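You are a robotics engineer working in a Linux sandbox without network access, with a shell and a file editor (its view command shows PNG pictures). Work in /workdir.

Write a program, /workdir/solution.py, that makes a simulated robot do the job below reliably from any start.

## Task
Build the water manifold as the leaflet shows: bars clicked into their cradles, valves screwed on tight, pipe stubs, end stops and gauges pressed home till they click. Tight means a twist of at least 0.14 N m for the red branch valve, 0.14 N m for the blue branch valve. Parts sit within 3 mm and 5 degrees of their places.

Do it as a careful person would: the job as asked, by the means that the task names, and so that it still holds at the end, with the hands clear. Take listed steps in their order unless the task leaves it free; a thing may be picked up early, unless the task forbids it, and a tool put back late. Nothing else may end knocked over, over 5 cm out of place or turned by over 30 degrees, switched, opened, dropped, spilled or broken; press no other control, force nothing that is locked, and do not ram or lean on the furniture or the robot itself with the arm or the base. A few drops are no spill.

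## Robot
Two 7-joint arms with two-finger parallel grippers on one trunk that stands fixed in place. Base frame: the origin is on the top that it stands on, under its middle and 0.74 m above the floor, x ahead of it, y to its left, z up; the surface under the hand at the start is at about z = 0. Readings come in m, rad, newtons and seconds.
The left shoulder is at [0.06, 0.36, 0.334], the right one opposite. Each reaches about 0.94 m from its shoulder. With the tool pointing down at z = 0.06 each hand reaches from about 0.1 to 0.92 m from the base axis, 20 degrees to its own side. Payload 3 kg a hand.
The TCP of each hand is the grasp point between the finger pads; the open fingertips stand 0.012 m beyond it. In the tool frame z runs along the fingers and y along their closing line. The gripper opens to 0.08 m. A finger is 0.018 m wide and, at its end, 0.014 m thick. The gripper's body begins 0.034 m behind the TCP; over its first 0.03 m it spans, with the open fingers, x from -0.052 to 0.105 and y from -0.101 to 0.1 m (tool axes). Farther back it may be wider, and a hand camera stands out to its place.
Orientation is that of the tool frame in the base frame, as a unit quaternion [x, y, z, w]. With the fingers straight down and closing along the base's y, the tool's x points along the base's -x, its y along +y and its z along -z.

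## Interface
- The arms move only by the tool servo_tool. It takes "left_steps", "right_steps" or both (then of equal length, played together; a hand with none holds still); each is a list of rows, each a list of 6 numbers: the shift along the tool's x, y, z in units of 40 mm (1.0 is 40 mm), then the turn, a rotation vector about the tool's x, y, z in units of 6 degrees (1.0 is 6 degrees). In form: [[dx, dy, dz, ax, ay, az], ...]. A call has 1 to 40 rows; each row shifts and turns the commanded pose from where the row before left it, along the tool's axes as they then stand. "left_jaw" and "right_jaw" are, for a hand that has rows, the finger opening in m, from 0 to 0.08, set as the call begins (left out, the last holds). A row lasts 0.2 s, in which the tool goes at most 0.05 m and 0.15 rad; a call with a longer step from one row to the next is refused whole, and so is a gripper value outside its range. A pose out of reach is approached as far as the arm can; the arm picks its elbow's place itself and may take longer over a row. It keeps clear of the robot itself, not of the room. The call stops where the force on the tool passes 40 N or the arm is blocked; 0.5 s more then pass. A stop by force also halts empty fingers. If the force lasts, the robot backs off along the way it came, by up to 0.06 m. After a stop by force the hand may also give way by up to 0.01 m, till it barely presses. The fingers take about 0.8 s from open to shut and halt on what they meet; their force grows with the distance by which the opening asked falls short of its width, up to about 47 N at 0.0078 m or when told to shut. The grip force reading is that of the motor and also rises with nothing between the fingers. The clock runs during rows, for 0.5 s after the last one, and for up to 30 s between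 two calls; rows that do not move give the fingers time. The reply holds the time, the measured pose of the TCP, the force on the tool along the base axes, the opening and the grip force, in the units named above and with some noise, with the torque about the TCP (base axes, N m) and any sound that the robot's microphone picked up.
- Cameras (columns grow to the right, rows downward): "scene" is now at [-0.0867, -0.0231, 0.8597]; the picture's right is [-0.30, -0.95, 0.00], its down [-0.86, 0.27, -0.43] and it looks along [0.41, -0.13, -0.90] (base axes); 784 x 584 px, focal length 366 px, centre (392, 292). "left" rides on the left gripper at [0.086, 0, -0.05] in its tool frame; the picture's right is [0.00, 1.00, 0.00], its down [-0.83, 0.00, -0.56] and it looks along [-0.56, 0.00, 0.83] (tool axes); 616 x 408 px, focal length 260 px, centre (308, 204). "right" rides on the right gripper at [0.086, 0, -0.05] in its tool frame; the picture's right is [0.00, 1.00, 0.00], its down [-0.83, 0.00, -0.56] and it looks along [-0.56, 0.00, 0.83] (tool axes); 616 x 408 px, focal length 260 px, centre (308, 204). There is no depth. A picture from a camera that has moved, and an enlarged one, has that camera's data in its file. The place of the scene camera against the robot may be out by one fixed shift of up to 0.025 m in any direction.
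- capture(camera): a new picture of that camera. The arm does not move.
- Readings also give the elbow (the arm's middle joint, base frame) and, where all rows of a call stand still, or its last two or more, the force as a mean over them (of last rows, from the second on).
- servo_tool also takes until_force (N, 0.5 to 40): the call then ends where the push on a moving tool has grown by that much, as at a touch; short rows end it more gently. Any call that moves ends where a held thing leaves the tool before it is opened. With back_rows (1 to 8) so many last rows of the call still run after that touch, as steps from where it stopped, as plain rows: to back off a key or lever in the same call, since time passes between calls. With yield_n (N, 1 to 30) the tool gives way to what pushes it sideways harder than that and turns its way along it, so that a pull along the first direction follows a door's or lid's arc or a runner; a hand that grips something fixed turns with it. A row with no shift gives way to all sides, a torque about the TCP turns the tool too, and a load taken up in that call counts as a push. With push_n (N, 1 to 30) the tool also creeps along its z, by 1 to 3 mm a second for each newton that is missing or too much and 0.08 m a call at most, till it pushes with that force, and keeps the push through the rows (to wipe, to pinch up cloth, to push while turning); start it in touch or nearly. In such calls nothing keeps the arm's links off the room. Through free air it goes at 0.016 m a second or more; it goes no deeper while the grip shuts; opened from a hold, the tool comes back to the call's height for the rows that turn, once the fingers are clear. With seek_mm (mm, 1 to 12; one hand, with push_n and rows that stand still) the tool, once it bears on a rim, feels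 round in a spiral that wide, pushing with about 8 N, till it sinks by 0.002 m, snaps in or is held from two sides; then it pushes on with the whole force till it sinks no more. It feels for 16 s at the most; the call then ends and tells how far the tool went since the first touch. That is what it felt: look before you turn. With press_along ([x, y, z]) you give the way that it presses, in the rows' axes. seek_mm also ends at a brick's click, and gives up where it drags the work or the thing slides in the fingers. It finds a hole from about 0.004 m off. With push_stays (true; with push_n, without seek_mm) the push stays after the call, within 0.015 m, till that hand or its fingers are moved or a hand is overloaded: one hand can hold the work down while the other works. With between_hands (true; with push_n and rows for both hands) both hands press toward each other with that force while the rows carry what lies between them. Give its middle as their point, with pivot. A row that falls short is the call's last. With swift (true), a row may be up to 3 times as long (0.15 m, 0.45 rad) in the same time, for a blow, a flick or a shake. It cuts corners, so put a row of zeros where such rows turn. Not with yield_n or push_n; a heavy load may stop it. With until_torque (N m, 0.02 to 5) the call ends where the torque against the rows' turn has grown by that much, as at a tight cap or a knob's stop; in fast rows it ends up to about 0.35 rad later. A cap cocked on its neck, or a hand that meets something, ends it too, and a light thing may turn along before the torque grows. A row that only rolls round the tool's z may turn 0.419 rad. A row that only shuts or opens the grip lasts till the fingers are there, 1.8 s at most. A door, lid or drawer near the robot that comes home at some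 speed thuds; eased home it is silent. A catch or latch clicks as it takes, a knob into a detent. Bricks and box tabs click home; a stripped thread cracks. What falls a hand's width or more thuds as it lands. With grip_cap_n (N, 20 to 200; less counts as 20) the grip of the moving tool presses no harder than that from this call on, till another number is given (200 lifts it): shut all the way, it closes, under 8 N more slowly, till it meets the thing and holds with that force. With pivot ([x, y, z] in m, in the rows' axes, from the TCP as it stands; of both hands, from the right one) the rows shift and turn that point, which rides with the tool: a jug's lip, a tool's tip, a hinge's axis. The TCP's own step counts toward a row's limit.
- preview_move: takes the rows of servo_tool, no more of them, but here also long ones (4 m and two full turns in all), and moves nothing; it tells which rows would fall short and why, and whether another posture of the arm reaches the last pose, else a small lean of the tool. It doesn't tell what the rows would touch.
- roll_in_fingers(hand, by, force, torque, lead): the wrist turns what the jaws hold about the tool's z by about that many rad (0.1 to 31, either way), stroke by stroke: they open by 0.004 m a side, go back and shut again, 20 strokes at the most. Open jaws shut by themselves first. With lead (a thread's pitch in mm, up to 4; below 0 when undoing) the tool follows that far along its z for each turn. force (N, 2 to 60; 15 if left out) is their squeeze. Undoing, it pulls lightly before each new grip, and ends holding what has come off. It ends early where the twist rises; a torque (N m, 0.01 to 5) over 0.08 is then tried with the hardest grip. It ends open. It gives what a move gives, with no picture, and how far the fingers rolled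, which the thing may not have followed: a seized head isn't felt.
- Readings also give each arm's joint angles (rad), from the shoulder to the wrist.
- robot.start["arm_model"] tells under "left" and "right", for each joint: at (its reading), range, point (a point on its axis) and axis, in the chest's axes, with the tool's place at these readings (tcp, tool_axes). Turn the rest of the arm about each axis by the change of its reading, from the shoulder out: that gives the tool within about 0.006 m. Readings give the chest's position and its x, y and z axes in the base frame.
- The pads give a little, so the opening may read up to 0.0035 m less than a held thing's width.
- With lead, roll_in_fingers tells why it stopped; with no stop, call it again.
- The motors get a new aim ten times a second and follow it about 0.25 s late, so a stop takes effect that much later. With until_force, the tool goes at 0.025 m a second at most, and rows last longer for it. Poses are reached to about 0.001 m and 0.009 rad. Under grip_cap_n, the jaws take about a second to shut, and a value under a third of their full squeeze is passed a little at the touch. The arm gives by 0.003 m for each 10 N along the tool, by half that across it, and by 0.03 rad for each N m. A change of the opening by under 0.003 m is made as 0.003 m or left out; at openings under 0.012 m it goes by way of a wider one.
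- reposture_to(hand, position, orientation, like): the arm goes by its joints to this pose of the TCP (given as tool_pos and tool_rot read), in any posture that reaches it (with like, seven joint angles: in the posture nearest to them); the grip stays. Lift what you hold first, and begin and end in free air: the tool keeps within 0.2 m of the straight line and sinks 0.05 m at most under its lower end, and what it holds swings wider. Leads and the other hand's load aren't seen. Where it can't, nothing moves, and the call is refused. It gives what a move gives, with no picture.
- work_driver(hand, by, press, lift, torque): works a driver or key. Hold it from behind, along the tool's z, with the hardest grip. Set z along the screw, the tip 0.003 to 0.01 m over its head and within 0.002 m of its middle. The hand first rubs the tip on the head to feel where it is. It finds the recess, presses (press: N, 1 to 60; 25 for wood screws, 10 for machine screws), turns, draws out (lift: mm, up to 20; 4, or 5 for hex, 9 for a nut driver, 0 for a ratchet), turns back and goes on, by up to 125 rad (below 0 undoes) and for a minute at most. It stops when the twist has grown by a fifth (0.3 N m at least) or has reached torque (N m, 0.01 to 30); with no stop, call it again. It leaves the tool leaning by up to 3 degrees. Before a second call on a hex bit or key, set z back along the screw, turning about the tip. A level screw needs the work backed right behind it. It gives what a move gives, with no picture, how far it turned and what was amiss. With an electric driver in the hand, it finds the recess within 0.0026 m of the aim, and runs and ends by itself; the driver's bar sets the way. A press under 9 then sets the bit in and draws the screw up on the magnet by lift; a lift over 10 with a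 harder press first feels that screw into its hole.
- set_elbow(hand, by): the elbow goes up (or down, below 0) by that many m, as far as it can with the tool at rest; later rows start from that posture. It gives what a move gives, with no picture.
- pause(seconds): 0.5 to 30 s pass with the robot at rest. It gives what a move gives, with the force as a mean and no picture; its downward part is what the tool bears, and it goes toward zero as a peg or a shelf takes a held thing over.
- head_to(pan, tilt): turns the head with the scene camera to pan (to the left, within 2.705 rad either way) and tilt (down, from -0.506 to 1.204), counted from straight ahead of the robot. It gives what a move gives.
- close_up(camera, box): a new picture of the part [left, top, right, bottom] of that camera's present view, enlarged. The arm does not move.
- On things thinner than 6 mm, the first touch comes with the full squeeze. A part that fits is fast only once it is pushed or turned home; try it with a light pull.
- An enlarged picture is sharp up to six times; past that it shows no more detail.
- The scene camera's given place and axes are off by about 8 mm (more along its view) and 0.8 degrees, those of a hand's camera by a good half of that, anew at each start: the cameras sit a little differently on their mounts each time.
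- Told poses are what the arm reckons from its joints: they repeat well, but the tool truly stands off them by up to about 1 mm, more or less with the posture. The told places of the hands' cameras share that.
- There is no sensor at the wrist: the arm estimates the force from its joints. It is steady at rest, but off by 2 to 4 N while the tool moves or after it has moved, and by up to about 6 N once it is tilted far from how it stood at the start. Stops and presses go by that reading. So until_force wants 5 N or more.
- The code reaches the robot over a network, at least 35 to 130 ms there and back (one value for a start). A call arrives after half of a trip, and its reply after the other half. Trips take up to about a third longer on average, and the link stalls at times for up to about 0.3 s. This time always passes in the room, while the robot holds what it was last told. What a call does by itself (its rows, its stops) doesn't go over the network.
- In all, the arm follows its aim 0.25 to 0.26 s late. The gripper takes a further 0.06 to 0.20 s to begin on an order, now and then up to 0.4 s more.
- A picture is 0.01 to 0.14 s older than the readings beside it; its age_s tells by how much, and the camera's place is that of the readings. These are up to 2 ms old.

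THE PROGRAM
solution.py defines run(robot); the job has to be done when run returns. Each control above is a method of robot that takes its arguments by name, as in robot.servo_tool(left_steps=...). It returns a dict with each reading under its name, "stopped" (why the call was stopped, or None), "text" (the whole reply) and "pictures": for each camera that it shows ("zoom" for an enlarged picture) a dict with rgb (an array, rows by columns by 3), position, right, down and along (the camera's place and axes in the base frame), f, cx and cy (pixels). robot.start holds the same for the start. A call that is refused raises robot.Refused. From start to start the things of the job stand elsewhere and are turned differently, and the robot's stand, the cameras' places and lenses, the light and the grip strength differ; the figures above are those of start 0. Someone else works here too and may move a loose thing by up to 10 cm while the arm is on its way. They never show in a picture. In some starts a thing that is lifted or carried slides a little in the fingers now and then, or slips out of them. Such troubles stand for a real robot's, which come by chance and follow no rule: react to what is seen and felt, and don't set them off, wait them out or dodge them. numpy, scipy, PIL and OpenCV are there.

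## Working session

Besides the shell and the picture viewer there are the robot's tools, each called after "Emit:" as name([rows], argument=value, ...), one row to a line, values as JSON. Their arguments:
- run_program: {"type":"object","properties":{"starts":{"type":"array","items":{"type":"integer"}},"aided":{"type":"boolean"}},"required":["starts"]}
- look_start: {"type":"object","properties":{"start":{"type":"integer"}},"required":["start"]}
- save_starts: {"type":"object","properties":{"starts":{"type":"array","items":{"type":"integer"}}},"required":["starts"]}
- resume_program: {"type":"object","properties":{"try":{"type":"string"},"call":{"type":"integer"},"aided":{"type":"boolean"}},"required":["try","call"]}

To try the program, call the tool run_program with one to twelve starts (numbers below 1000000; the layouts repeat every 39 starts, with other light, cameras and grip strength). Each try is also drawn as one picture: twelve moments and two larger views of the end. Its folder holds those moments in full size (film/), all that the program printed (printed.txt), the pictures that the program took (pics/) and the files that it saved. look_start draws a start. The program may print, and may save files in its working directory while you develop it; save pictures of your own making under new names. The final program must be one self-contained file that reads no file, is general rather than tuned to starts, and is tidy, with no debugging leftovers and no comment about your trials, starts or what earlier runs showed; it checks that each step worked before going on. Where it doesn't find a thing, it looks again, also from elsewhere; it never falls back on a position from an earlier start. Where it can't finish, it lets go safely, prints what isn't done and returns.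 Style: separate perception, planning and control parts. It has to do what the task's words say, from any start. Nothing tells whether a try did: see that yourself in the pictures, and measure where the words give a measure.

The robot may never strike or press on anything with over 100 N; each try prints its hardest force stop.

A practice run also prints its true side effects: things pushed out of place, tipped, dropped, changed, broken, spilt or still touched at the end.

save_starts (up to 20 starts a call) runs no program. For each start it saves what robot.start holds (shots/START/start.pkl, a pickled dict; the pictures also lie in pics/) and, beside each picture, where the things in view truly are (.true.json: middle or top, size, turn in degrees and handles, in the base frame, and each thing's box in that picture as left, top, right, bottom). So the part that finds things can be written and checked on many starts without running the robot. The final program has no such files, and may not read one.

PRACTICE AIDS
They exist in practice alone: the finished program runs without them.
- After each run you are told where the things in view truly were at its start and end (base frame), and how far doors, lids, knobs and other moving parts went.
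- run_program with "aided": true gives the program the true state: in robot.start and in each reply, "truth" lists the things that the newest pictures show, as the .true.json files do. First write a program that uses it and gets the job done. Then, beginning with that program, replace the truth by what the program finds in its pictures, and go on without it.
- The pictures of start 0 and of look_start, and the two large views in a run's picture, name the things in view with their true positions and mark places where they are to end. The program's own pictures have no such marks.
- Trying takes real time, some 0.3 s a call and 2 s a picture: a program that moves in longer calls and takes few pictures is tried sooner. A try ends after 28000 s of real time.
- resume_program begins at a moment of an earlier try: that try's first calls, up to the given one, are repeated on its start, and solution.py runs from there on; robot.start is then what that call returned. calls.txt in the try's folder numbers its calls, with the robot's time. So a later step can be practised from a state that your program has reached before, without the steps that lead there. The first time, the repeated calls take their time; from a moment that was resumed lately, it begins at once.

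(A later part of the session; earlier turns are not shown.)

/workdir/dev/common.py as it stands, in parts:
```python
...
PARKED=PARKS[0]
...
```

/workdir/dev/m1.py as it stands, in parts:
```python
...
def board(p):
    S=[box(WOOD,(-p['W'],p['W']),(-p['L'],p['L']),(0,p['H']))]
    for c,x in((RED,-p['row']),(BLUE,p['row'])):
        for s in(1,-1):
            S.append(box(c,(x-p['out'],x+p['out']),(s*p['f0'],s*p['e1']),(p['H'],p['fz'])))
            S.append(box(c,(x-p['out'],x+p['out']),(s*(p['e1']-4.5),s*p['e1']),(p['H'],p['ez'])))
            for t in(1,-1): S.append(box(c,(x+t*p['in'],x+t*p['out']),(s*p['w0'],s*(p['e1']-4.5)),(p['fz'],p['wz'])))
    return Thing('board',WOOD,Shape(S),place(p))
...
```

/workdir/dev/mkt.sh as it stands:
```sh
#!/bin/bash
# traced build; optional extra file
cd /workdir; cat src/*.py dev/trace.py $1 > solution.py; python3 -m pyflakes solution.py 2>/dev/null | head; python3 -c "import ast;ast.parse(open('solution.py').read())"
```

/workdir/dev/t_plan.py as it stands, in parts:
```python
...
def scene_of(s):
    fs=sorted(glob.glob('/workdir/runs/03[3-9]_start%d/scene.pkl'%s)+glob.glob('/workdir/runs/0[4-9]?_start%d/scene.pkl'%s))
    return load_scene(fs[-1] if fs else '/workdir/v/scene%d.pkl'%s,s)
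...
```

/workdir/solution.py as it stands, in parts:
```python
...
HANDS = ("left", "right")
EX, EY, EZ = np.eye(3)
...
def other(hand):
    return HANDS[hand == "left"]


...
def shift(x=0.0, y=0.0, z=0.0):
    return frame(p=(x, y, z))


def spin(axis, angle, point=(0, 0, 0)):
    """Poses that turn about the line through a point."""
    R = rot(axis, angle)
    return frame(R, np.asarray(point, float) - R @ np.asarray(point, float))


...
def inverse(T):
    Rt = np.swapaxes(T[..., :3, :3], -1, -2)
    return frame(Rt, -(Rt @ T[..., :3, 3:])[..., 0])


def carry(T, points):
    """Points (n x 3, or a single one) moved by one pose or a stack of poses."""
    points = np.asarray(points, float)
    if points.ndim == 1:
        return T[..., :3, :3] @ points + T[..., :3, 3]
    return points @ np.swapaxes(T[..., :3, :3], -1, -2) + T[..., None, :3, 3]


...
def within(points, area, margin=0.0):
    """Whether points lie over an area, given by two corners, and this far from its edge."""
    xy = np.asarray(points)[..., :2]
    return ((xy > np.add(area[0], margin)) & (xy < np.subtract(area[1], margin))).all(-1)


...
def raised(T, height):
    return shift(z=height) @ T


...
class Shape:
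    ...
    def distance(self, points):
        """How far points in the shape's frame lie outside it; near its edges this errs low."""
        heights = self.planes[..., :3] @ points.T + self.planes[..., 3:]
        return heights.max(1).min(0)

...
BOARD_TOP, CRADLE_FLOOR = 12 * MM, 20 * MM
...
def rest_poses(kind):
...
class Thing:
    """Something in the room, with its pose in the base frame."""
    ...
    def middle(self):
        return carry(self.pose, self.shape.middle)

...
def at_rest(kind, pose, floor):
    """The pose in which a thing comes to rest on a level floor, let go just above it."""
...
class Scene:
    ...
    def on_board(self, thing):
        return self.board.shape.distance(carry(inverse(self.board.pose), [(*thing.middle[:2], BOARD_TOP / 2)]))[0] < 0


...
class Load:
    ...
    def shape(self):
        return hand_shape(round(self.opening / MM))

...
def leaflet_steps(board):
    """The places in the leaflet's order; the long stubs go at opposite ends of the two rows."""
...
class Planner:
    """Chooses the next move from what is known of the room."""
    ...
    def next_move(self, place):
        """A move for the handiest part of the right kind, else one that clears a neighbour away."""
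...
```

```bash
cd /workdir && cat > dev/t_mc.py <<'EOF'
from t_plan import *
# Monte Carlo: a part dropped somewhere on its way to the board; is there a plan?
seed=int(sys.argv[1]);rng=np.random.default_rng(seed);T0=time.time()
SC=[39,40,41,42,43,44,46,49,50,51,52,14,16,19,34,35,38]
while time.time()-T0<float(sys.argv[2]):
    s=int(rng.choice(SC));arms,sc=scene_of(s);places=leaflet_steps(sc.board);k=int(rng.integers(2,20))
    for p in places[:k]:
        t=min([t for t in sc.loose if (t.kind,t.colour)==(p.part.kind,p.part.colour)],key=lambda t:np.linalg.norm(t.middle-p.part.middle));sc.loose.remove(t);sc.mounted.append(p.part);p.done=True
    place=places[k];t=min([t for t in sc.loose if (t.kind,t.colour)==(place.part.kind,place.part.colour)],key=lambda t:np.linalg.norm(t.middle-place.part.middle));sc.loose.remove(t)
    for _ in range(200):
        u=rng.random();xy=t.middle[:2]*(1-u)+place.part.middle[:2]*u+rng.normal(0,.04,2);rests=rest_poses(t.kind)
        r=rests[{'gauge':1,'end stop':rng.choice([2,2,2,1]),'valve':rng.integers(1,8)}.get(t.kind,0)]
        new=Thing(t.kind,t.colour,shift(*xy)@spin(EZ,rng.uniform(0,6.3))@r.pose)
        if sc.on_board(new): new.pose=raised(new.pose,BOARD_TOP)
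        if within(new.middle,sc.bench,.02) and all(o.shape.distance(carry(inverse(o.pose),new.points)).min()>-.0005 for o in sc.things): break
    else: continue
    # the others of its kind are used up
    sc.loose=[o for o in sc.loose if (o.kind,o.colour)!=(t.kind,t.colour)]+[new];pose0=new.pose
    post={h:PARKED for h in HANDS};P=Planner(arms,sc,post.get);out=[];t0=time.time();res='LOOP';things0=[(x.kind,x.colour,x.pose) for x in sc.things]
    for _ in range(7):
        m=P.next_move(place)
        if m is None: res='FAIL';break
        out.append('%s:%s c%.0f'%(m.way,m.thing.kind[:2],m.cost));post[m.hand]=m.drop.posture;post[other(m.hand)]=PARKED
        if m.way=='mount': res='ok';break
        m.thing.pose=at_rest(m.thing.kind,m.target,BOARD_TOP*sc.on_board(Thing(m.thing.kind,m.thing.colour,m.target)))
    mid=carry(pose0,new.shape.middle);name='%d_%d'%(seed,time.time()-T0)
    print(res,name,s,k,t,'az %.1f'%pose0[2,2],'board',(carry(inverse(sc.board.pose),mid)*1e3).round()[:2],'base',(mid*1e3).round()[:2],out,'%.0fs'%(time.time()-t0),flush=True)
    if res!='ok': pickle.dump((s,k,things0),open('/workdir/v/mc_%s.pkl'%name,'wb'))
EOF
nohup python3 dev/t_mc.py 1 4000 > v/mc1.txt 2>&1 &
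nohup python3 dev/t_mc.py 2 4000 > v/mc2.txt 2>&1 &
sleep 100; cat v/mc1.txt v/mc2.txt; bash dev/mkt.sh; rm -rf /tmp/src_041; cp -r src /tmp/src_041; timeout 100 python3 - <<'EOF'
import sys;sys.path.insert(0,'/workdir/dev')
import os;os.chdir('/tmp');exec(open('/workdir/solution.py').read());print('ok')
EOF
```

```text
FAIL 1_25 50 11 red short stub az 0.0 board [-3. 73.] base [312. -77.] ['carry:ga c3'] 25s
ok 1_27 34 11 red short stub az 0.0 board [-26. 229.] base [289. 479.] ['mount:sh c15'] 2s
ok 1_28 46 9 blue short stub az 0.0 board [  90. -160.] base [ 405. -410.] ['mount:sh c7'] 1s
ok 1_35 52 6 red valve az 0.0 board [-134.  189.] base [181. -61.] ['carry:va c11', 'mount:va c3'] 7s
ok 1_36 50 13 red long stub az 0.0 board [ -0. 298.] base [315. 148.] ['mount:lo c7'] 2s
ok 1_48 49 17 end stop az 0.0 board [120. 328.] base [435.  78.] ['carry:en c7', 'mount:en c5'] 12s
ok 2_20 34 6 red valve az 0.0 board [ -3. 203.] base [313. 453.] ['carry:va c7', 'carry:va c4', 'mount:va c8'] 20s
ok 2_33 43 4 blue valve az 0.0 board [  65. -223.] base [380.  28.] ['carry:va c6', 'carry:va c9', 'mount:va c2'] 14s
FAIL 2_60 34 14 end stop az 0.0 board [ 14. -22.] base [329. 229.] [] 26s
ok 2_65 14 3 blue valve az 0.0 board [  19. -370.] base [ 335. -520.] ['carry:va c6', 'mount:va c3'] 5s
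ok 2_74 49 8 blue short stub az 0.0 board [143.   4.] base [ 458. -246.] ['carry:sh c5', 'mount:sh c7'] 9s
ok 2_80 38 5 red valve az 0.0 board [-186.   56.] base [129. -94.] ['carry:va c8', 'mount:va c2'] 6s
ok 2_89 19 15 end stop az 0.0 board [113. -30.] base [428.  21.] ['carry:en c8', 'mount:en c7'] 9s
ok 2_96 40 14 end stop az 0.0 board [  90. -207.] base [ 405. -458.] ['carry:en c5', 'mount:en c7'] 7s
ok
```

Emit:
run_program(starts=[54,56,57,59,60,61,62,63,66,67,68,69])

```text
start 54: the program ran to its end; ended at 2757 s after 2018 calls; force stops 0; side effects: none; picture: runs/041_start54/film.png
truly, at the start (base frame, m): hot manifold bar middle [0.233, 0.207, 0.02], turned -92.0 degrees; red branch valve middle [0.538, -0.089, 0.014], turned -16.0 degrees; long red pipe stub middle [0.421, 0.225, 0.055], turned -95.0 degrees; pressure gauge middle [0.108, 0.098, 0.02], turned 154.0 degrees; red branch valve middle [0.327, 0.234, 0.029], turned -77.0 degrees; short red pipe stub middle [0.415, 0.165, 0.04], turned -95.0 degrees; end stop middle [0.52, 0.149, 0.013], turned -89.0 degrees; red branch valve middle [0.31, 0.404, 0.014], turned -42.0 degrees; short red pipe stub middle [0.409, 0.105, 0.04], turned -95.0 degrees; end stop middle [0.439, 0.351, 0.013], turned -83.0 degrees; blue branch valve middle [0.429, -0.139, 0.014], turned 68.0 degrees; short blue pipe stub middle [0.354, -0.31, 0.04], turned -79.0 degrees; end stop middle [0.495, -0.342, 0.013], turned -123.0 degrees; blue branch valve middle [0.6, -0.47, 0.014], turned -40.0 degrees; short blue pipe stub middle [0.366, -0.369, 0.04], turned -79.0 degrees; end stop middle [0.288, -0.475, 0.013], turned -102.0 degrees
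truly, at the end (base frame, m): hot manifold bar middle [0.268, -0.1, 0.04], turned -90.0 degrees; red branch valve middle [0.264, -0.02, 0.077], turned -91.0 degrees; long red pipe stub middle [0.268, -0.02, 0.136], turned -108.0 degrees; pressure gauge middle [0.362, -0.18, 0.187], turned -57.0 degrees; red branch valve middle [0.264, -0.18, 0.077], turned -91.0 degrees; short red pipe stub middle [0.268, -0.1, 0.121], turned -114.0 degrees; end stop middle [0.362, -0.02, 0.149], turned -180.0 degrees; red branch valve middle [0.264, -0.1, 0.077], turned -90.0 degrees; short red pipe stub middle [0.268, -0.18, 0.121], turned -92.0 degrees; end stop middle [0.268, -0.1, 0.149], turned -123.0 degrees; cold manifold bar middle [0.362, -0.1, 0.04], turned 90.0 degrees; blue branch valve middle [0.358, -0.02, 0.077], turned -91.0 degrees; short blue pipe stub middle [0.362, -0.1, 0.121], turned -26.0 degrees; end stop middle [0.362, -0.1, 0.149], turned -33.0 degrees; blue branch valve middle [0.358, -0.1, 0.077], turned -91.0 degrees; short blue pipe stub middle [0.362, -0.02, 0.121], turned -131.0 degrees
The manifold is built.

start 56: the program ran to its end; ended at 3095 s after 2246 calls; force stops 0; side effects: none; picture: runs/041_start56/film.png
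truly, at the start (base frame, m): hot manifold bar middle [0.144, 0.114, 0.02], turned -101.0 degrees; red branch valve middle [0.503, 0.075, 0.014], turned 94.0 degrees; long red pipe stub middle [0.325, 0.178, 0.055], turned -65.0 degrees; pressure gauge middle [0.488, -0.042, 0.02], turned 81.0 degrees; red branch valve middle [0.579, 0.144, 0.014], turned -112.0 degrees; short red pipe stub middle [0.35, 0.124, 0.04], turned -65.0 degrees; end stop middle [0.464, 0.185, 0.013], turned -81.0 degrees; red branch valve middle [0.547, 0.32, 0.014], turned -156.0 degrees; short red pipe stub middle [0.376, 0.07, 0.04], turned -65.0 degrees; end stop middle [0.401, 0.243, 0.013], turned -91.0 degrees; cold manifold bar middle [0.198, -0.598, 0.014], turned 40.0 degrees; blue branch valve middle [0.271, -0.374, 0.014], turned -93.0 degrees; short blue pipe stub middle [0.354, -0.382, 0.04], turned -63.0 degrees; end stop middle [0.475, -0.378, 0.013], turned -110.0 degrees; blue branch valve middle [0.474, -0.628, 0.014], turned -92.0 degrees; short blue pipe stub middle [0.382, -0.435, 0.04], turned -63.0 degrees
truly, at the end (base frame, m): hot manifold bar middle [0.268, -0.15, 0.04], turned 90.0 degrees; red branch valve middle [0.264, -0.23, 0.077], turned -90.0 degrees; long red pipe stub middle [0.268, -0.07, 0.136], turned -85.0 degrees; pressure gauge middle [0.362, -0.23, 0.186], turned 173.0 degrees; red branch valve middle [0.264, -0.07, 0.077], turned -91.0 degrees; short red pipe stub middle [0.268, -0.15, 0.121], turned -115.0 degrees; end stop middle [0.362, -0.07, 0.149], turned -51.0 degrees; red branch valve middle [0.264, -0.15, 0.077], turned -90.0 degrees; short red pipe stub middle [0.268, -0.23, 0.121], turned -146.0 degrees; end stop middle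 [0.268, -0.15, 0.149], turned -135.0 degrees; cold manifold bar middle [0.362, -0.15, 0.04], turned -90.0 degrees; blue branch valve middle [0.358, -0.23, 0.077], turned -88.0 degrees; short blue pipe stub middle [0.362, -0.15, 0.121], turned -49.0 degrees; end stop middle [0.362, -0.15, 0.149], turned 131.0 degrees; blue branch valve middle [0.358, -0.07, 0.077], turned -90.0 degrees; short blue pipe stub middle [0.362, -0.07, 0.121], turned 32.0 degrees
The manifold is built.

start 57: the program ran to its end; ended at 2740 s after 1976 calls; force stops 0; side effects: none; picture: runs/041_start57/film.png
truly, at the start (base frame, m): hot manifold bar middle [0.256, 0.05, 0.02], turned -88.0 degrees; red branch valve middle [0.437, -0.128, 0.014], turned 145.0 degrees; long red pipe stub middle [0.362, 0.166, 0.055], turned -66.0 degrees; pressure gauge middle [0.184, -0.004, 0.02], turned 61.0 degrees; red branch valve middle [0.312, -0.022, 0.029], turned -82.0 degrees; short red pipe stub middle [0.386, 0.111, 0.04], turned -66.0 degrees; end stop middle [0.471, -0.052, 0.013], turned -113.0 degrees; red branch valve middle [0.358, 0.284, 0.014], turned 91.0 degrees; short red pipe stub middle [0.41, 0.056, 0.04], turned -66.0 degrees; end stop middle [0.543, 0.134, 0.013], turned -81.0 degrees; blue branch valve middle [0.337, -0.423, 0.014], turned 168.0 degrees; short blue pipe stub middle [0.392, -0.526, 0.04], turned -87.0 degrees; end stop middle [0.466, -0.396, 0.013], turned -57.0 degrees; blue branch valve middle [0.265, -0.505, 0.014], turned 14.0 degrees; short blue pipe stub middle [0.394, -0.586, 0.04], turned -87.0 degrees; end stop middle [0.503, -0.549, 0.013], turned -101.0 degrees
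truly, at the end (base frame, m): hot manifold bar middle [0.268, -0.25, 0.04], turned -90.0 degrees; red branch valve middle [0.264, -0.17, 0.077], turned -92.0 degrees; long red pipe stub middle [0.268, -0.17, 0.136], turned -115.0 degrees; pressure gauge middle [0.362, -0.33, 0.186], turned 90.0 degrees; red branch valve middle [0.264, -0.33, 0.077], turned -87.0 degrees; short red pipe stub middle [0.268, -0.25, 0.121], turned -114.0 degrees; end stop middle [0.362, -0.17, 0.149], turned -126.0 degrees; red branch valve middle [0.264, -0.25, 0.077], turned -88.0 degrees; short red pipe stub middle [0.268, -0.33, 0.121], turned -172.0 degrees; end stop middle [0.268, -0.25, 0.149], turned 158.0 degrees; cold manifold bar middle [0.362, -0.25, 0.04], turned -90.0 degrees; blue branch valve middle [0.358, -0.17, 0.077], turned -89.0 degrees; short blue pipe stub middle [0.362, -0.25, 0.121], turned -48.0 degrees; end stop middle [0.362, -0.25, 0.149], turned -103.0 degrees; blue branch valve middle [0.358, -0.33, 0.077], turned -91.0 degrees; short blue pipe stub middle [0.362, -0.17, 0.121], turned 14.0 degrees
The manifold is built.

start 59: the program ran to its end; ended at 2617 s after 1950 calls; force stops 0; side effects: none; picture: runs/041_start59/film.png
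truly, at the start (base frame, m): hot manifold bar middle [0.194, 0.066, 0.02], turned -93.0 degrees; red branch valve middle [0.433, -0.089, 0.014], turned -113.0 degrees; long red pipe stub middle [0.377, 0.209, 0.055], turned -82.0 degrees; pressure gauge middle [0.497, 0.01, 0.02], turned -17.0 degrees; red branch valve middle [0.291, 0.132, 0.014], turned -47.0 degrees; short red pipe stub middle [0.385, 0.149, 0.04], turned -82.0 degrees; end stop middle [0.453, 0.189, 0.013], turned -97.0 degrees; red branch valve middle [0.269, 0.22, 0.014], turned -65.0 degrees; short red pipe stub middle [0.394, 0.09, 0.04], turned -82.0 degrees; end stop middle [0.562, 0.204, 0.013], turned -61.0 degrees; cold manifold bar middle [0.205, -0.507, 0.014], turned 23.0 degrees; blue branch valve middle [0.517, -0.199, 0.014], turned 164.0 degrees; short blue pipe stub middle [0.398, -0.357, 0.04], turned -82.0 degrees; end stop middle [0.503, -0.294, 0.013], turned -85.0 degrees; blue branch valve middle [0.543, -0.586, 0.014], turned 55.0 degrees; short blue pipe stub middle [0.407, -0.417, 0.04], turned -82.0 degrees
truly, at the end (base frame, m): hot manifold bar middle [0.268, -0.15, 0.04], turned -90.0 degrees; red branch valve middle [0.264, -0.23, 0.077], turned -92.0 degrees; long red pipe stub middle [0.268, -0.07, 0.136], turned -113.0 degrees; pressure gauge middle [0.362, -0.23, 0.187], turned -46.0 degrees; red branch valve middle [0.264, -0.15, 0.077], turned -90.0 degrees; end stop middle [0.362, -0.07, 0.149], turned -142.0 degrees; red branch valve middle [0.264, -0.07, 0.077], turned -88.0 degrees; short red pipe stub middle [0.268, -0.23, 0.121], turned -143.0 degrees; end stop middle [0.268, -0.15, 0.149], turned -106.0 degrees; cold manifold bar middle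 [0.362, -0.15, 0.04], turned 90.0 degrees; blue branch valve middle [0.358, -0.23, 0.077], turned -89.0 degrees; short blue pipe stub middle [0.362, -0.15, 0.121], turned -27.0 degrees; end stop middle [0.362, -0.15, 0.149], turned 95.0 degrees; blue branch valve middle [0.358, -0.07, 0.077], turned -90.0 degrees; short blue pipe stub middle [0.362, -0.07, 0.121], turned -4.0 degrees; end stop middle [0.268, -0.23, 0.149], turned -160.0 degrees
The manifold is built.

start 60: the program ran to its end; ended at 2624 s after 1888 calls; force stops 1, the hardest at 40 N; side effects: none; picture: runs/041_start60/film.png
truly, at the start (base frame, m): red branch valve middle [0.46, 0.262, 0.014], turned -57.0 degrees; long red pipe stub middle [0.41, 0.627, 0.055], turned -108.0 degrees; pressure gauge middle [0.474, 0.428, 0.02], turned 37.0 degrees; red branch valve middle [0.297, 0.551, 0.029], turned -122.0 degrees; short red pipe stub middle [0.391, 0.57, 0.04], turned -108.0 degrees; end stop middle [0.473, 0.525, 0.013], turned -81.0 degrees; red branch valve middle [0.341, 0.727, 0.014], turned 38.0 degrees; short red pipe stub middle [0.372, 0.513, 0.04], turned -108.0 degrees; end stop middle [0.503, 0.62, 0.013], turned -169.0 degrees; cold manifold bar middle [0.232, -0.058, 0.02], turned -98.0 degrees; blue branch valve middle [0.142, 0.167, 0.014], turned -104.0 degrees; short blue pipe stub middle [0.413, 0.048, 0.04], turned -90.0 degrees; end stop middle [0.494, 0.147, 0.013], turned -90.0 degrees; blue branch valve middle [0.526, -0.189, 0.014], turned -161.0 degrees; short blue pipe stub middle [0.413, -0.012, 0.04], turned -90.0 degrees; end stop middle [0.594, 0.024, 0.013], turned -53.0 degrees
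truly, at the end (base frame, m): hot manifold bar middle [0.268, 0.25, 0.04], turned -90.0 degrees; red branch valve middle [0.264, 0.25, 0.077], turned -89.0 degrees; long red pipe stub middle [0.268, 0.33, 0.136], turned -138.0 degrees; pressure gauge middle [0.362, 0.17, 0.186], turned -38.0 degrees; red branch valve middle [0.264, 0.17, 0.077], turned -93.0 degrees; short red pipe stub middle [0.268, 0.25, 0.121], turned 90.0 degrees; end stop middle [0.362, 0.33, 0.149], turned -50.0 degrees; red branch valve middle [0.264, 0.33, 0.077], turned -87.0 degrees; short red pipe stub middle [0.268, 0.17, 0.121], turned 165.0 degrees; end stop middle [0.268, 0.25, 0.149], turned 116.0 degrees; cold manifold bar middle [0.362, 0.25, 0.04], turned -90.0 degrees; blue branch valve middle [0.358, 0.17, 0.077], turned -87.0 degrees; short blue pipe stub middle [0.362, 0.25, 0.121], turned -75.0 degrees; end stop middle [0.362, 0.25, 0.149], turned -29.0 degrees; blue branch valve middle [0.358, 0.25, 0.077], turned -89.0 degrees; short blue pipe stub middle [0.362, 0.33, 0.121], turned -75.0 degrees
The manifold is built.

start 61: the program ran to its end; ended at 2856 s after 2115 calls; force stops 0; side effects: none; picture: runs/041_start61/film.png
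truly, at the start (base frame, m): hot manifold bar middle [0.171, -0.053, 0.02], turned -93.0 degrees; red branch valve middle [0.254, -0.01, 0.014], turned -148.0 degrees; long red pipe stub middle [0.419, 0.117, 0.055], turned -88.0 degrees; pressure gauge middle [0.442, -0.207, 0.02], turned -110.0 degrees; red branch valve middle [0.256, 0.078, 0.029], turned -87.0 degrees; short red pipe stub middle [0.422, 0.057, 0.04], turned -88.0 degrees; end stop middle [0.497, 0.046, 0.013], turned -71.0 degrees; red branch valve middle [0.556, 0.129, 0.014], turned -9.0 degrees; short red pipe stub middle [0.424, -0.003, 0.04], turned -88.0 degrees; end stop middle [0.586, 0.037, 0.013], turned -106.0 degrees; blue branch valve middle [0.19, -0.461, 0.014], turned 68.0 degrees; short blue pipe stub middle [0.371, -0.53, 0.04], turned -83.0 degrees; end stop middle [0.444, -0.553, 0.013], turned 51.0 degrees; blue branch valve middle [0.248, -0.616, 0.014], turned 33.0 degrees; short blue pipe stub middle [0.378, -0.59, 0.04], turned -83.0 degrees; end stop middle [0.453, -0.613, 0.013], turned -91.0 degrees
truly, at the end (base frame, m): hot manifold bar middle [0.268, -0.25, 0.04], turned 90.0 degrees; red branch valve middle [0.264, -0.25, 0.077], turned -89.0 degrees; long red pipe stub middle [0.268, -0.17, 0.136], turned -152.0 degrees; pressure gauge middle [0.362, -0.33, 0.186], turned -65.0 degrees; red branch valve middle [0.264, -0.33, 0.077], turned -91.0 degrees; short red pipe stub middle [0.268, -0.25, 0.121], turned -167.0 degrees; end stop middle [0.362, -0.17, 0.149], turned -101.0 degrees; red branch valve middle [0.264, -0.17, 0.077], turned -87.0 degrees; short red pipe stub middle [0.268, -0.33, 0.121], turned 163.0 degrees; end stop middle [0.268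, -0.25, 0.149], turned 134.0 degrees; cold manifold bar middle [0.362, -0.25, 0.04], turned 90.0 degrees; blue branch valve middle [0.358, -0.33, 0.077], turned -90.0 degrees; short blue pipe stub middle [0.362, -0.17, 0.121], turned 28.0 degrees; end stop middle [0.362, -0.25, 0.149], turned 125.0 degrees; blue branch valve middle [0.358, -0.25, 0.077], turned -89.0 degrees; short blue pipe stub middle [0.362, -0.25, 0.121], turned -49.0 degrees
The manifold is built.

start 62: the program ran to its end; ended at 2789 s after 2068 calls; force stops 0; side effects: none; picture: runs/041_start62/film.png
truly, at the start (base frame, m): hot manifold bar middle [0.16, 0.166, 0.02], turned -91.0 degrees; red branch valve middle [0.484, 0.002, 0.014], turned -162.0 degrees; long red pipe stub middle [0.402, 0.243, 0.055], turned -92.0 degrees; pressure gauge middle [0.385, 0.053, 0.02], turned 15.0 degrees; red branch valve middle [0.222, 0.121, 0.029], turned -115.0 degrees; short red pipe stub middle [0.401, 0.183, 0.04], turned -92.0 degrees; end stop middle [0.461, 0.132, 0.013], turned -68.0 degrees; red branch valve middle [0.301, 0.199, 0.014], turned -163.0 degrees; short red pipe stub middle [0.399, 0.124, 0.04], turned -92.0 degrees; end stop middle [0.577, 0.131, 0.013], turned -124.0 degrees; cold manifold bar middle [0.113, -0.555, 0.014], turned 166.0 degrees; blue branch valve middle [0.196, -0.198, 0.014], turned 174.0 degrees; short blue pipe stub middle [0.388, -0.374, 0.04], turned -91.0 degrees; end stop middle [0.468, -0.401, 0.013], turned -77.0 degrees; blue branch valve middle [0.296, -0.426, 0.029], turned -84.0 degrees; short blue pipe stub middle [0.387, -0.434, 0.04], turned -91.0 degrees
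truly, at the end (base frame, m): hot manifold bar middle [0.268, -0.15, 0.04], turned -90.0 degrees; red branch valve middle [0.264, -0.07, 0.077], turned -88.0 degrees; long red pipe stub middle [0.268, -0.07, 0.136], turned -164.0 degrees; pressure gauge middle [0.362, -0.23, 0.186], turned 31.0 degrees; red branch valve middle [0.264, -0.23, 0.077], turned -88.0 degrees; short red pipe stub middle [0.268, -0.15, 0.121], turned -119.0 degrees; end stop middle [0.362, -0.07, 0.149], turned -75.0 degrees; red branch valve middle [0.264, -0.15, 0.077], turned -92.0 degrees; short red pipe stub middle [0.268, -0.23, 0.121], turned -133.0 degrees; end stop middle [0.268, -0.15, 0.149], turned -164.0 degrees; cold manifold bar middle [0.362, -0.15, 0.04], turned -90.0 degrees; blue branch valve middle [0.358, -0.15, 0.077], turned -90.0 degrees; short blue pipe stub middle [0.362, -0.15, 0.121], turned 42.0 degrees; end stop middle [0.362, -0.15, 0.149], turned -97.0 degrees; blue branch valve middle [0.358, -0.23, 0.077], turned -88.0 degrees; short blue pipe stub middle [0.362, -0.07, 0.121], turned 61.0 degrees
The manifold is built.

start 63: the program ran to its end; ended at 2707 s after 1985 calls; force stops 0; side effects: none; picture: runs/041_start63/film.png
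truly, at the start (base frame, m): hot manifold bar middle [0.146, 0.008, 0.02], turned -123.0 degrees; red branch valve middle [0.168, -0.208, 0.014], turned 105.0 degrees; long red pipe stub middle [0.286, 0.112, 0.055], turned -101.0 degrees; pressure gauge middle [0.386, 0.018, 0.02], turned -168.0 degrees; red branch valve middle [0.624, -0.012, 0.014], turned 67.0 degrees; short red pipe stub middle [0.275, 0.053, 0.04], turned -101.0 degrees; end stop middle [0.464, 0.027, 0.013], turned -59.0 degrees; red branch valve middle [0.211, 0.213, 0.014], turned 3.0 degrees; short red pipe stub middle [0.264, -0.005, 0.04], turned -101.0 degrees; end stop middle [0.341, 0.204, 0.013], turned -125.0 degrees; blue branch valve middle [0.417, -0.41, 0.014], turned -76.0 degrees; short blue pipe stub middle [0.398, -0.502, 0.04], turned -79.0 degrees; end stop middle [0.483, -0.4, 0.013], turned -109.0 degrees; blue branch valve middle [0.29, -0.706, 0.014], turned -2.0 degrees; short blue pipe stub middle [0.409, -0.561, 0.04], turned -79.0 degrees; end stop middle [0.485, -0.497, 0.013], turned -91.0 degrees
truly, at the end (base frame, m): hot manifold bar middle [0.268, -0.25, 0.04], turned -90.0 degrees; red branch valve middle [0.264, -0.33, 0.077], turned -88.0 degrees; long red pipe stub middle [0.268, -0.17, 0.136], turned -139.0 degrees; pressure gauge middle [0.362, -0.33, 0.187], turned 147.0 degrees; red branch valve middle [0.264, -0.25, 0.077], turned -90.0 degrees; short red pipe stub middle [0.268, -0.25, 0.121], turned -118.0 degrees; end stop middle [0.362, -0.17, 0.149], turned -74.0 degrees; red branch valve middle [0.264, -0.17, 0.077], turned -88.0 degrees; short red pipe stub middle [0.268, -0.33, 0.121], turned -169.0 degrees; end stop middle [0.268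, -0.25, 0.149], turned 131.0 degrees; cold manifold bar middle [0.362, -0.25, 0.04], turned -90.0 degrees; blue branch valve middle [0.358, -0.25, 0.077], turned -90.0 degrees; short blue pipe stub middle [0.362, -0.25, 0.121], turned -77.0 degrees; end stop middle [0.362, -0.25, 0.149], turned -65.0 degrees; blue branch valve middle [0.358, -0.33, 0.077], turned -89.0 degrees; short blue pipe stub middle [0.362, -0.17, 0.121], turned 4.0 degrees
The manifold is built.

start 66: the program ran to its end; ended at 2580 s after 1938 calls; force stops 0; side effects: none; picture: runs/041_start66/film.png
truly, at the start (base frame, m): hot manifold bar middle [0.201, 0.079, 0.02], turned -73.0 degrees; red branch valve middle [0.169, -0.144, 0.014], turned -95.0 degrees; long red pipe stub middle [0.36, 0.084, 0.055], turned -62.0 degrees; pressure gauge middle [0.501, -0.201, 0.02], turned -43.0 degrees; red branch valve middle [0.292, 0.063, 0.029], turned -92.0 degrees; short red pipe stub middle [0.388, 0.031, 0.04], turned -62.0 degrees; end stop middle [0.539, 0.004, 0.013], turned -53.0 degrees; red branch valve middle [0.282, 0.183, 0.014], turned -93.0 degrees; short red pipe stub middle [0.416, -0.022, 0.04], turned -62.0 degrees; end stop middle [0.356, 0.161, 0.013], turned -100.0 degrees; blue branch valve middle [0.507, -0.41, 0.014], turned -31.0 degrees; short blue pipe stub middle [0.331, -0.468, 0.04], turned -81.0 degrees; end stop middle [0.507, -0.515, 0.013], turned -126.0 degrees; blue branch valve middle [0.467, -0.639, 0.014], turned -64.0 degrees; short blue pipe stub middle [0.34, -0.527, 0.04], turned -81.0 degrees; end stop middle [0.404, -0.61, 0.013], turned -93.0 degrees
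truly, at the end (base frame, m): hot manifold bar middle [0.268, -0.25, 0.04], turned -90.0 degrees; red branch valve middle [0.264, -0.17, 0.077], turned -89.0 degrees; long red pipe stub middle [0.268, -0.17, 0.136], turned -61.0 degrees; pressure gauge middle [0.362, -0.33, 0.186], turned -44.0 degrees; red branch valve middle [0.264, -0.33, 0.077], turned -90.0 degrees; short red pipe stub middle [0.268, -0.25, 0.121], turned -88.0 degrees; end stop middle [0.362, -0.17, 0.149], turned -68.0 degrees; red branch valve middle [0.264, -0.25, 0.077], turned -91.0 degrees; short red pipe stub middle [0.268, -0.33, 0.121], turned 165.0 degrees; end stop middle [0.268, -0.25, 0.149], turned 140.0 degrees; cold manifold bar middle [0.362, -0.25, 0.04], turned -90.0 degrees; blue branch valve middle [0.358, -0.17, 0.077], turned -88.0 degrees; short blue pipe stub middle [0.362, -0.25, 0.121], turned -41.0 degrees; end stop middle [0.362, -0.25, 0.149], turned -127.0 degrees; blue branch valve middle [0.358, -0.33, 0.077], turned -92.0 degrees; short blue pipe stub middle [0.362, -0.17, 0.121], turned 6.0 degrees
The manifold is built.

start 67: the program ran to its end; ended at 2806 s after 2017 calls; force stops 0; side effects: none; picture: runs/041_start67/film.png
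truly, at the start (base frame, m): hot manifold bar middle [0.205, 0.08, 0.02], turned -75.0 degrees; red branch valve middle [0.109, -0.118, 0.014], turned -159.0 degrees; long red pipe stub middle [0.411, 0.16, 0.055], turned -86.0 degrees; pressure gauge middle [0.513, -0.079, 0.02], turned -82.0 degrees; red branch valve middle [0.318, 0.078, 0.014], turned 18.0 degrees; short red pipe stub middle [0.414, 0.1, 0.04], turned -86.0 degrees; end stop middle [0.501, -0.014, 0.013], turned -77.0 degrees; red branch valve middle [0.341, 0.21, 0.014], turned 73.0 degrees; short red pipe stub middle [0.418, 0.04, 0.04], turned -86.0 degrees; end stop middle [0.496, 0.092, 0.013], turned -70.0 degrees; cold manifold bar middle [0.196, -0.525, 0.014], turned -170.0 degrees; blue branch valve middle [0.495, -0.339, 0.014], turned 0.0 degrees; short blue pipe stub middle [0.419, -0.522, 0.04], turned -91.0 degrees; end stop middle [0.413, -0.449, 0.013], turned -118.0 degrees; blue branch valve middle [0.559, -0.524, 0.014], turned 141.0 degrees; short blue pipe stub middle [0.418, -0.582, 0.04], turned -91.0 degrees
truly, at the end (base frame, m): hot manifold bar middle [0.268, -0.25, 0.04], turned -90.0 degrees; red branch valve middle [0.264, -0.25, 0.077], turned -89.0 degrees; long red pipe stub middle [0.268, -0.17, 0.136], turned -138.0 degrees; pressure gauge middle [0.362, -0.33, 0.186], turned -98.0 degrees; red branch valve middle [0.264, -0.17, 0.077], turned -89.0 degrees; short red pipe stub middle [0.268, -0.25, 0.121], turned -149.0 degrees; end stop middle [0.362, -0.17, 0.149], turned -137.0 degrees; red branch valve middle [0.264, -0.33, 0.077], turned -92.0 degrees; short red pipe stub middle [0.268, -0.33, 0.121], turned -162.0 degrees; end stop middle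 [0.268, -0.25, 0.149], turned 170.0 degrees; cold manifold bar middle [0.362, -0.25, 0.04], turned -90.0 degrees; blue branch valve middle [0.358, -0.17, 0.077], turned -90.0 degrees; short blue pipe stub middle [0.362, -0.25, 0.121], turned -89.0 degrees; end stop middle [0.362, -0.25, 0.149], turned 47.0 degrees; blue branch valve middle [0.358, -0.33, 0.077], turned -89.0 degrees; short blue pipe stub middle [0.362, -0.17, 0.121], turned -44.0 degrees
The manifold is built.

start 68: the program ran to its end; ended at 2787 s after 1986 calls; force stops 0; side effects: none; picture: runs/041_start68/film.png
truly, at the start (base frame, m): hot manifold bar middle [0.189, 0.064, 0.02], turned -109.0 degrees; red branch valve middle [0.481, -0.017, 0.014], turned -87.0 degrees; long red pipe stub middle [0.41, 0.11, 0.055], turned -87.0 degrees; pressure gauge middle [0.151, -0.216, 0.02], turned -50.0 degrees; red branch valve middle [0.329, -0.029, 0.014], turned -155.0 degrees; short red pipe stub middle [0.412, 0.05, 0.04], turned -87.0 degrees; end stop middle [0.487, 0.074, 0.013], turned -86.0 degrees; red branch valve middle [0.371, 0.231, 0.014], turned -149.0 degrees; short red pipe stub middle [0.415, -0.01, 0.04], turned -87.0 degrees; end stop middle [0.512, 0.119, 0.013], turned -69.0 degrees; blue branch valve middle [0.459, -0.27, 0.014], turned -100.0 degrees; short blue pipe stub middle [0.364, -0.466, 0.04], turned -112.0 degrees; end stop middle [0.439, -0.412, 0.013], turned -109.0 degrees; blue branch valve middle [0.33, -0.723, 0.014], turned -128.0 degrees; short blue pipe stub middle [0.341, -0.521, 0.04], turned -112.0 degrees; end stop middle [0.425, -0.593, 0.013], turned -97.0 degrees
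truly, at the end (base frame, m): hot manifold bar middle [0.268, -0.25, 0.04], turned -90.0 degrees; red branch valve middle [0.264, -0.25, 0.077], turned -89.0 degrees; long red pipe stub middle [0.268, -0.17, 0.136], turned -137.0 degrees; pressure gauge middle [0.362, -0.33, 0.187], turned -80.0 degrees; red branch valve middle [0.264, -0.329, 0.077], turned -101.0 degrees; short red pipe stub middle [0.268, -0.25, 0.121], turned -168.0 degrees; end stop middle [0.362, -0.17, 0.149], turned -116.0 degrees; red branch valve middle [0.264, -0.17, 0.077], turned -88.0 degrees; short red pipe stub middle [0.268, -0.33, 0.121], turned 177.0 degrees; end stop middle [0.268, -0.25, 0.149], turned -175.0 degrees; cold manifold bar middle [0.362, -0.25, 0.04], turned -90.0 degrees; blue branch valve middle [0.358, -0.25, 0.077], turned -88.0 degrees; short blue pipe stub middle [0.362, -0.25, 0.121], turned -137.0 degrees; end stop middle [0.362, -0.25, 0.149], turned -154.0 degrees; blue branch valve middle [0.358, -0.33, 0.077], turned -90.0 degrees; short blue pipe stub middle [0.362, -0.17, 0.121], turned -42.0 degrees
The manifold is built.

start 69: the program ran to its end; ended at 2637 s after 1921 calls; force stops 0; side effects: none; picture: runs/041_start69/film.png
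truly, at the start (base frame, m): hot manifold bar middle [0.122, 0.107, 0.02], turned -103.0 degrees; red branch valve middle [0.049, -0.095, 0.014], turned 10.0 degrees; long red pipe stub middle [0.276, 0.22, 0.055], turned -70.0 degrees; pressure gauge middle [0.384, -0.112, 0.02], turned -120.0 degrees; red branch valve middle [0.256, 0.013, 0.029], turned -59.0 degrees; short red pipe stub middle [0.297, 0.164, 0.04], turned -70.0 degrees; end stop middle [0.415, 0.107, 0.013], turned -109.0 degrees; red branch valve middle [0.525, 0.159, 0.014], turned -164.0 degrees; short red pipe stub middle [0.317, 0.107, 0.04], turned -70.0 degrees; end stop middle [0.536, 0.093, 0.013], turned -119.0 degrees; blue branch valve middle [0.117, -0.212, 0.014], turned 61.0 degrees; short blue pipe stub middle [0.276, -0.409, 0.04], turned -57.0 degrees; end stop middle [0.432, -0.446, 0.013], turned -80.0 degrees; blue branch valve middle [0.286, -0.685, 0.014], turned -16.0 degrees; short blue pipe stub middle [0.309, -0.459, 0.04], turned -57.0 degrees; end stop middle [0.34, -0.585, 0.013], turned -82.0 degrees
truly, at the end (base frame, m): hot manifold bar middle [0.218, -0.2, 0.04], turned 90.0 degrees; red branch valve middle [0.214, -0.2, 0.077], turned -89.0 degrees; long red pipe stub middle [0.218, -0.12, 0.136], turned 2.0 degrees; pressure gauge middle [0.312, -0.28, 0.187], turned -76.0 degrees; red branch valve middle [0.214, -0.28, 0.077], turned -90.0 degrees; short red pipe stub middle [0.218, -0.2, 0.121], turned -140.0 degrees; end stop middle [0.312, -0.12, 0.149], turned -137.0 degrees; red branch valve middle [0.214, -0.12, 0.077], turned -90.0 degrees; short red pipe stub middle [0.218, -0.28, 0.121], turned 36.0 degrees; end stop middle [0.218, -0.2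, 0.149], turned -179.0 degrees; cold manifold bar middle [0.312, -0.2, 0.04], turned -90.0 degrees; blue branch valve middle [0.308, -0.28, 0.077], turned -87.0 degrees; short blue pipe stub middle [0.312, -0.2, 0.121], turned 12.0 degrees; end stop middle [0.312, -0.2, 0.149], turned -65.0 degrees; blue branch valve middle [0.308, -0.12, 0.077], turned -91.0 degrees; short blue pipe stub middle [0.312, -0.12, 0.121], turned 31.0 degrees
The manifold is built.
```

```bash
cd /workdir; grep -c . v/mc1.txt v/mc2.txt; for d in runs/041_start*; do echo "== ${d#*start} $(grep -o 'FINAL YAW.*' $d/log.txt | awk '{printf "%s ",$3}') setbacks $(grep -c SETBACK $d/log.txt) pops $(grep -c 'heard pop' $d/log.txt) $(tail -1 $d/log.txt | cut -c1-80)"; grep -h "SETBACK\|LOOK_EVERY\|UNDO\|NONE\|REFUSED\|passed\|NOT SEATED" $d/log.txt | cut -c1-150; done; grep -n "SCREW\|valve [01]\.\|screwed" runs/041_start68/log.txt | cut -c1-140
```

```text
v/mc1.txt:25
v/mc2.txt:50
== 54 -1.6 -1.1 -1.2 -0.5 -0.1 -1.2  setbacks 3 pops 0 2756.8 #2015 END [] real 3407 cpu 282
 167.8 #123 REFUSED reposture_to it found no way there; nothing moved
 221.3 #159 REFUSED reposture_to it found no way there; nothing moved
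 339.3 #238 SETBACK right the red bar slipped out of the fingers w 0.0
1580.2 #1152 SETBACK left the left arm was stopped: stopped (left hand): the held thing left the tool; the commanded pose is now the measured one w 0.
2439.1 #1783 REFUSED reposture_to it found no way there; nothing moved
2507.6 #1833 SETBACK left the end stop slipped out of the fingers w 0.0
== 56 1.3 -17.6 -0.8 -0.6 0.1 -1.5  setbacks 4 pops 0 3094.7 #2244 END [] real 3870 cpu 308
 295.6 #202 REFUSED reposture_to it found no way there; nothing moved
 390.4 #265 REFUSED reposture_to it found no way there; nothing moved
 912.1 #645 SETBACK right the blue valve slipped out of the fingers w 0.0
 925.9 #665 PLAN blue valve 0s NONE
 925.9 #665 LOOK_EVERYWHERE {('valve', 4): 1}
1026.4 #740 SETBACK right the right arm was stopped: stopped (right hand): the held thing left the tool; the commanded pose is now the measured one w 
1040.8 #760 PLAN blue valve 0s NONE
1040.8 #760 LOOK_EVERYWHERE {('valve', 4): 1}
1339.5 #977 SETBACK right the red valve slipped out of the fingers w 0.0
1949.2 #1419 SETBACK left the left arm was stopped: stopped (left hand): the held thing left the tool; the commanded pose is now the measured one w 0.
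== 57 -1.4 1.0 -0.2 3.8 1.9 -2.1  setbacks 0 pops 1 2740.0 #1975 END [] real 3417 cpu 253
2451.7 #1771 REFUSED reposture_to it found no way there; nothing moved
== 59 -0.1 -0.6 -0.4 -2.6 -0.2 2.3  setbacks 0 pops 0 2616.7 #1949 END [] real 3336 cpu 253
 181.6 #133 REFUSED reposture_to it found no way there; nothing moved
== 60 3.5 -0.2 -0.5 -2.8 0.9 1.9  setbacks 0 pops 0 2624.2 #1886 END [] real 3294 cpu 217
 254.4 #176 REFUSED reposture_to it found no way there; nothing moved
 281.5 #199     servo e tool passed its limit at 40 N (the readings are from after the stop) heard None pos [268.6, 250.8, 40.3] F [1.2, 0.0, -2.4] w 
1575.9 #1130 REFUSED reposture_to it found no way there; nothing moved
== 61 -0.2 0.5 -0.9 -1.0 1.4 3.2  setbacks 3 pops 1 2856.2 #2113 END [] real 3506 cpu 287
1676.4 #1231 SETBACK left the left arm was stopped: stopped (left hand): the held thing left the tool; the commanded pose is now the measured one w 0.
1935.4 #1431 SETBACK right the right arm was stopped: stopped (right hand): the held thing left the tool; the commanded pose is now the measured one w
2023.9 #1503 SETBACK right something is in the way to the blue short stub w 0.0799
2583.0 #1910 REFUSED reposture_to it found no way there; nothing moved
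2585.9 #1912 REFUSED reposture_to it found no way there; nothing moved
== 62 1.8 0.5 -2.8 2.1 -1.9 1.8  setbacks 1 pops 1 2788.8 #2067 END [] real 3549 cpu 240
 147.8 #111 REFUSED reposture_to it found no way there; nothing moved
2258.1 #1670 SETBACK right the red long stub slipped out of the fingers w 0.0
== 63 1.3 0.3 0.2 2.1 0.0 2.4  setbacks 0 pops 0 2706.5 #1981 END [] real 3373 cpu 282
1213.7 #879 REFUSED reposture_to it found no way there; nothing moved
1700.0 #1231 REFUSED reposture_to it found no way there; nothing moved
2444.1 #1788 REFUSED reposture_to it found no way there; nothing moved
2447.0 #1790 REFUSED reposture_to it found no way there; nothing moved
== 66 -1.9 -1.2 1.4 -0.7 -1.4 1.2  setbacks 0 pops 0 2579.6 #1936 END [] real 3209 cpu 225
 877.9 #642 REFUSED reposture_to it found no way there; nothing moved
2314.1 #1735 REFUSED reposture_to it found no way there; nothing moved
== 67 1.0 -1.5 -0.1 -1.8 0.4 0.9  setbacks 0 pops 0 2805.7 #2013 END [] real 3452 cpu 299
 166.5 #129 REFUSED reposture_to it found no way there; nothing moved
 681.4 #493 REFUSED reposture_to it found no way there; nothing moved
1732.6 #1234 REFUSED reposture_to it found no way there; nothing moved
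2520.0 #1805 REFUSED reposture_to it found no way there; nothing moved
== 68 -0.0 2.1 -0.3 -11.9 0.6 2.1  setbacks 0 pops 0 2786.9 #1981 END [] real 3417 cpu 294
 187.6 #136 REFUSED reposture_to it found no way there; nothing moved
 431.2 #297 REFUSED reposture_to it found no way there; nothing moved
2470.7 #1772 REFUSED reposture_to it found no way there; nothing moved
2473.7 #1774 REFUSED reposture_to it found no way there; nothing moved
2661.8 #1889 REFUSED reposture_to it found no way there; nothing moved
== 69 2.8 -0.9 -0.9 1.0 0.3 -0.3  setbacks 0 pops 0 2637.4 #1920 END [] real 3285 cpu 213
 361.0 #237 REFUSED reposture_to it found no way there; nothing moved
54: 493.4 #344 SCREW blue valve [362.7, -329.8, 48.0]
55: 517.6 #362   valve 0.70 [-0.2, -0.1, 6.8] [0.0, 0.0, -0.2]
56: 633.7 #450   valve 0.68 [0.0, -0.0, 1.5] [0.0, 0.0, -0.0]
57: 633.7 #450   screwed True 3.11 FINAL YAW -0.0
76: 801.4 #549 SCREW blue valve [362.6, -249.8, 48.0]
77: 821.9 #565   valve 0.69 [-0.4, -0.0, 6.1] [0.0, 0.0, 3.7]
78: 937.9 #656   valve 0.67 [-0.0, -0.0, 1.2] [0.0, 0.0, 2.1]
79: 937.9 #656   screwed True 3.0 FINAL YAW 2.1
98:1064.7 #741 SCREW blue valve [362.4, -169.8, 48.0]
99:1075.0 #753   valve 0.71 [0.2, -0.1, 6.1] [0.0, 0.0, 0.3]
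100:1193.4 #844   valve 0.73 [0.2, 0.1, 0.8] [0.0, 0.0, -0.3]
101:1193.4 #844   screwed True 3.0 FINAL YAW -0.3
116:1306.7 #917 SCREW red valve [268.1, -330.0, 48.0]
117:1314.3 #927   valve 0.75 [-1.0, -0.1, 6.0] [0.0, 0.0, 5.6]
118:1345.8 #953   valve 0.76 [-0.7, -0.3, 6.3] [0.0, 0.0, 2.5]
119:1468.8 #1047   valve 0.78 [-1.0, 0.0, 0.7] [0.0, 0.0, -11.9]
120:1468.8 #1047   screwed True 3.17 FINAL YAW -11.9
135:1551.7 #1103 SCREW red valve [268.0, -250.0, 48.0]
136:1559.5 #1113   valve 0.80 [-0.6, -0.0, 7.0] [0.0, 0.0, 1.3]
137:1676.5 #1204   valve 0.80 [-1.1, 0.1, 1.4] [0.0, 0.0, 0.6]
138:1676.5 #1204   screwed True 3.0 FINAL YAW 0.6
153:1770.7 #1266 SCREW red valve [267.8, -170.0, 48.0]
154:1778.6 #1276   valve 0.81 [-0.9, -0.0, 6.3] [0.0, 0.0, 3.7]
155:1899.0 #1370   valve 0.78 [-0.8, -0.1, 1.3] [0.0, 0.0, 2.1]
156:1899.0 #1370   screwed True 3.17 FINAL YAW 2.1
```

```bash
cd /workdir && cat v/mc1.txt v/mc2.txt | awk '{print $1}' | sort | uniq -c; cat v/mc1.txt v/mc2.txt | grep -v ^ok | sort -k5,7 | cut -c1-170
```

```text
     13 FAIL
      2 File
      2 Traceback
      2 ValueError:
     54 ok
      2 t=min([t
FAIL 2_900 50 12 blue long stub az 0.0 board [  35. -294.] base [ 350. -444.] ['carry:ga c4'] 11s
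FAIL 2_925 52 12 blue long stub az 0.0 board [  -6. -234.] base [ 310. -484.] ['carry:en c3'] 14s
FAIL 2_372 40 8 blue short stub az 0.0 board [ -6. -71.] base [ 309. -321.] [] 101s
FAIL 1_242 44 14 end stop az 0.0 board [78. 40.] base [ 393. -110.] [] 26s
FAIL 2_187 34 14 end stop az 0.0 board [ 86. -71.] base [401. 179.] [] 26s
FAIL 2_542 38 15 end stop az 0.0 board [-2. 82.] base [313. -68.] [] 170s
FAIL 2_60 34 14 end stop az 0.0 board [ 14. -22.] base [329. 229.] [] 26s
FAIL 1_114 41 19 gauge az -1.0 board [  1. -45.] base [ 316. -145.] [] 66s
FAIL 2_994 41 18 gauge az -1.0 board [ -8. -78.] base [ 307. -178.] [] 54s
  File "/workdir/dev/t_mc.py", line 8, in <module>
  File "/workdir/dev/t_mc.py", line 8, in <module>
ValueError: min() iterable argument is empty
ValueError: min() iterable argument is empty
Traceback (most recent call last):
Traceback (most recent call last):
FAIL 1_452 14 13 red long stub az 0.0 board [ 34. 226.] base [349.  77.] [] 76s
FAIL 2_865 52 13 red long stub az 0.0 board [-30. 135.] base [ 285. -115.] ['carry:ga c3'] 24s
FAIL 1_25 50 11 red short stub az 0.0 board [-3. 73.] base [312. -77.] ['carry:ga c3'] 25s
FAIL 2_1033 50 10 red short stub az 0.0 board [ 85. -42.] base [ 400. -192.] [] 24s
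    t=min([t for t in sc.loose if (t.kind,t.colour)==(p.part.kind,p.part.colour)],key=lambda t:np.linalg.norm(t.middle-p.part.middle));sc.loose.remove(t);sc.mounted.appen
    t=min([t for t in sc.loose if (t.kind,t.colour)==(p.part.kind,p.part.colour)],key=lambda t:np.linalg.norm(t.middle-p.part.middle));sc.loose.remove(t);sc.mounted.appen
```

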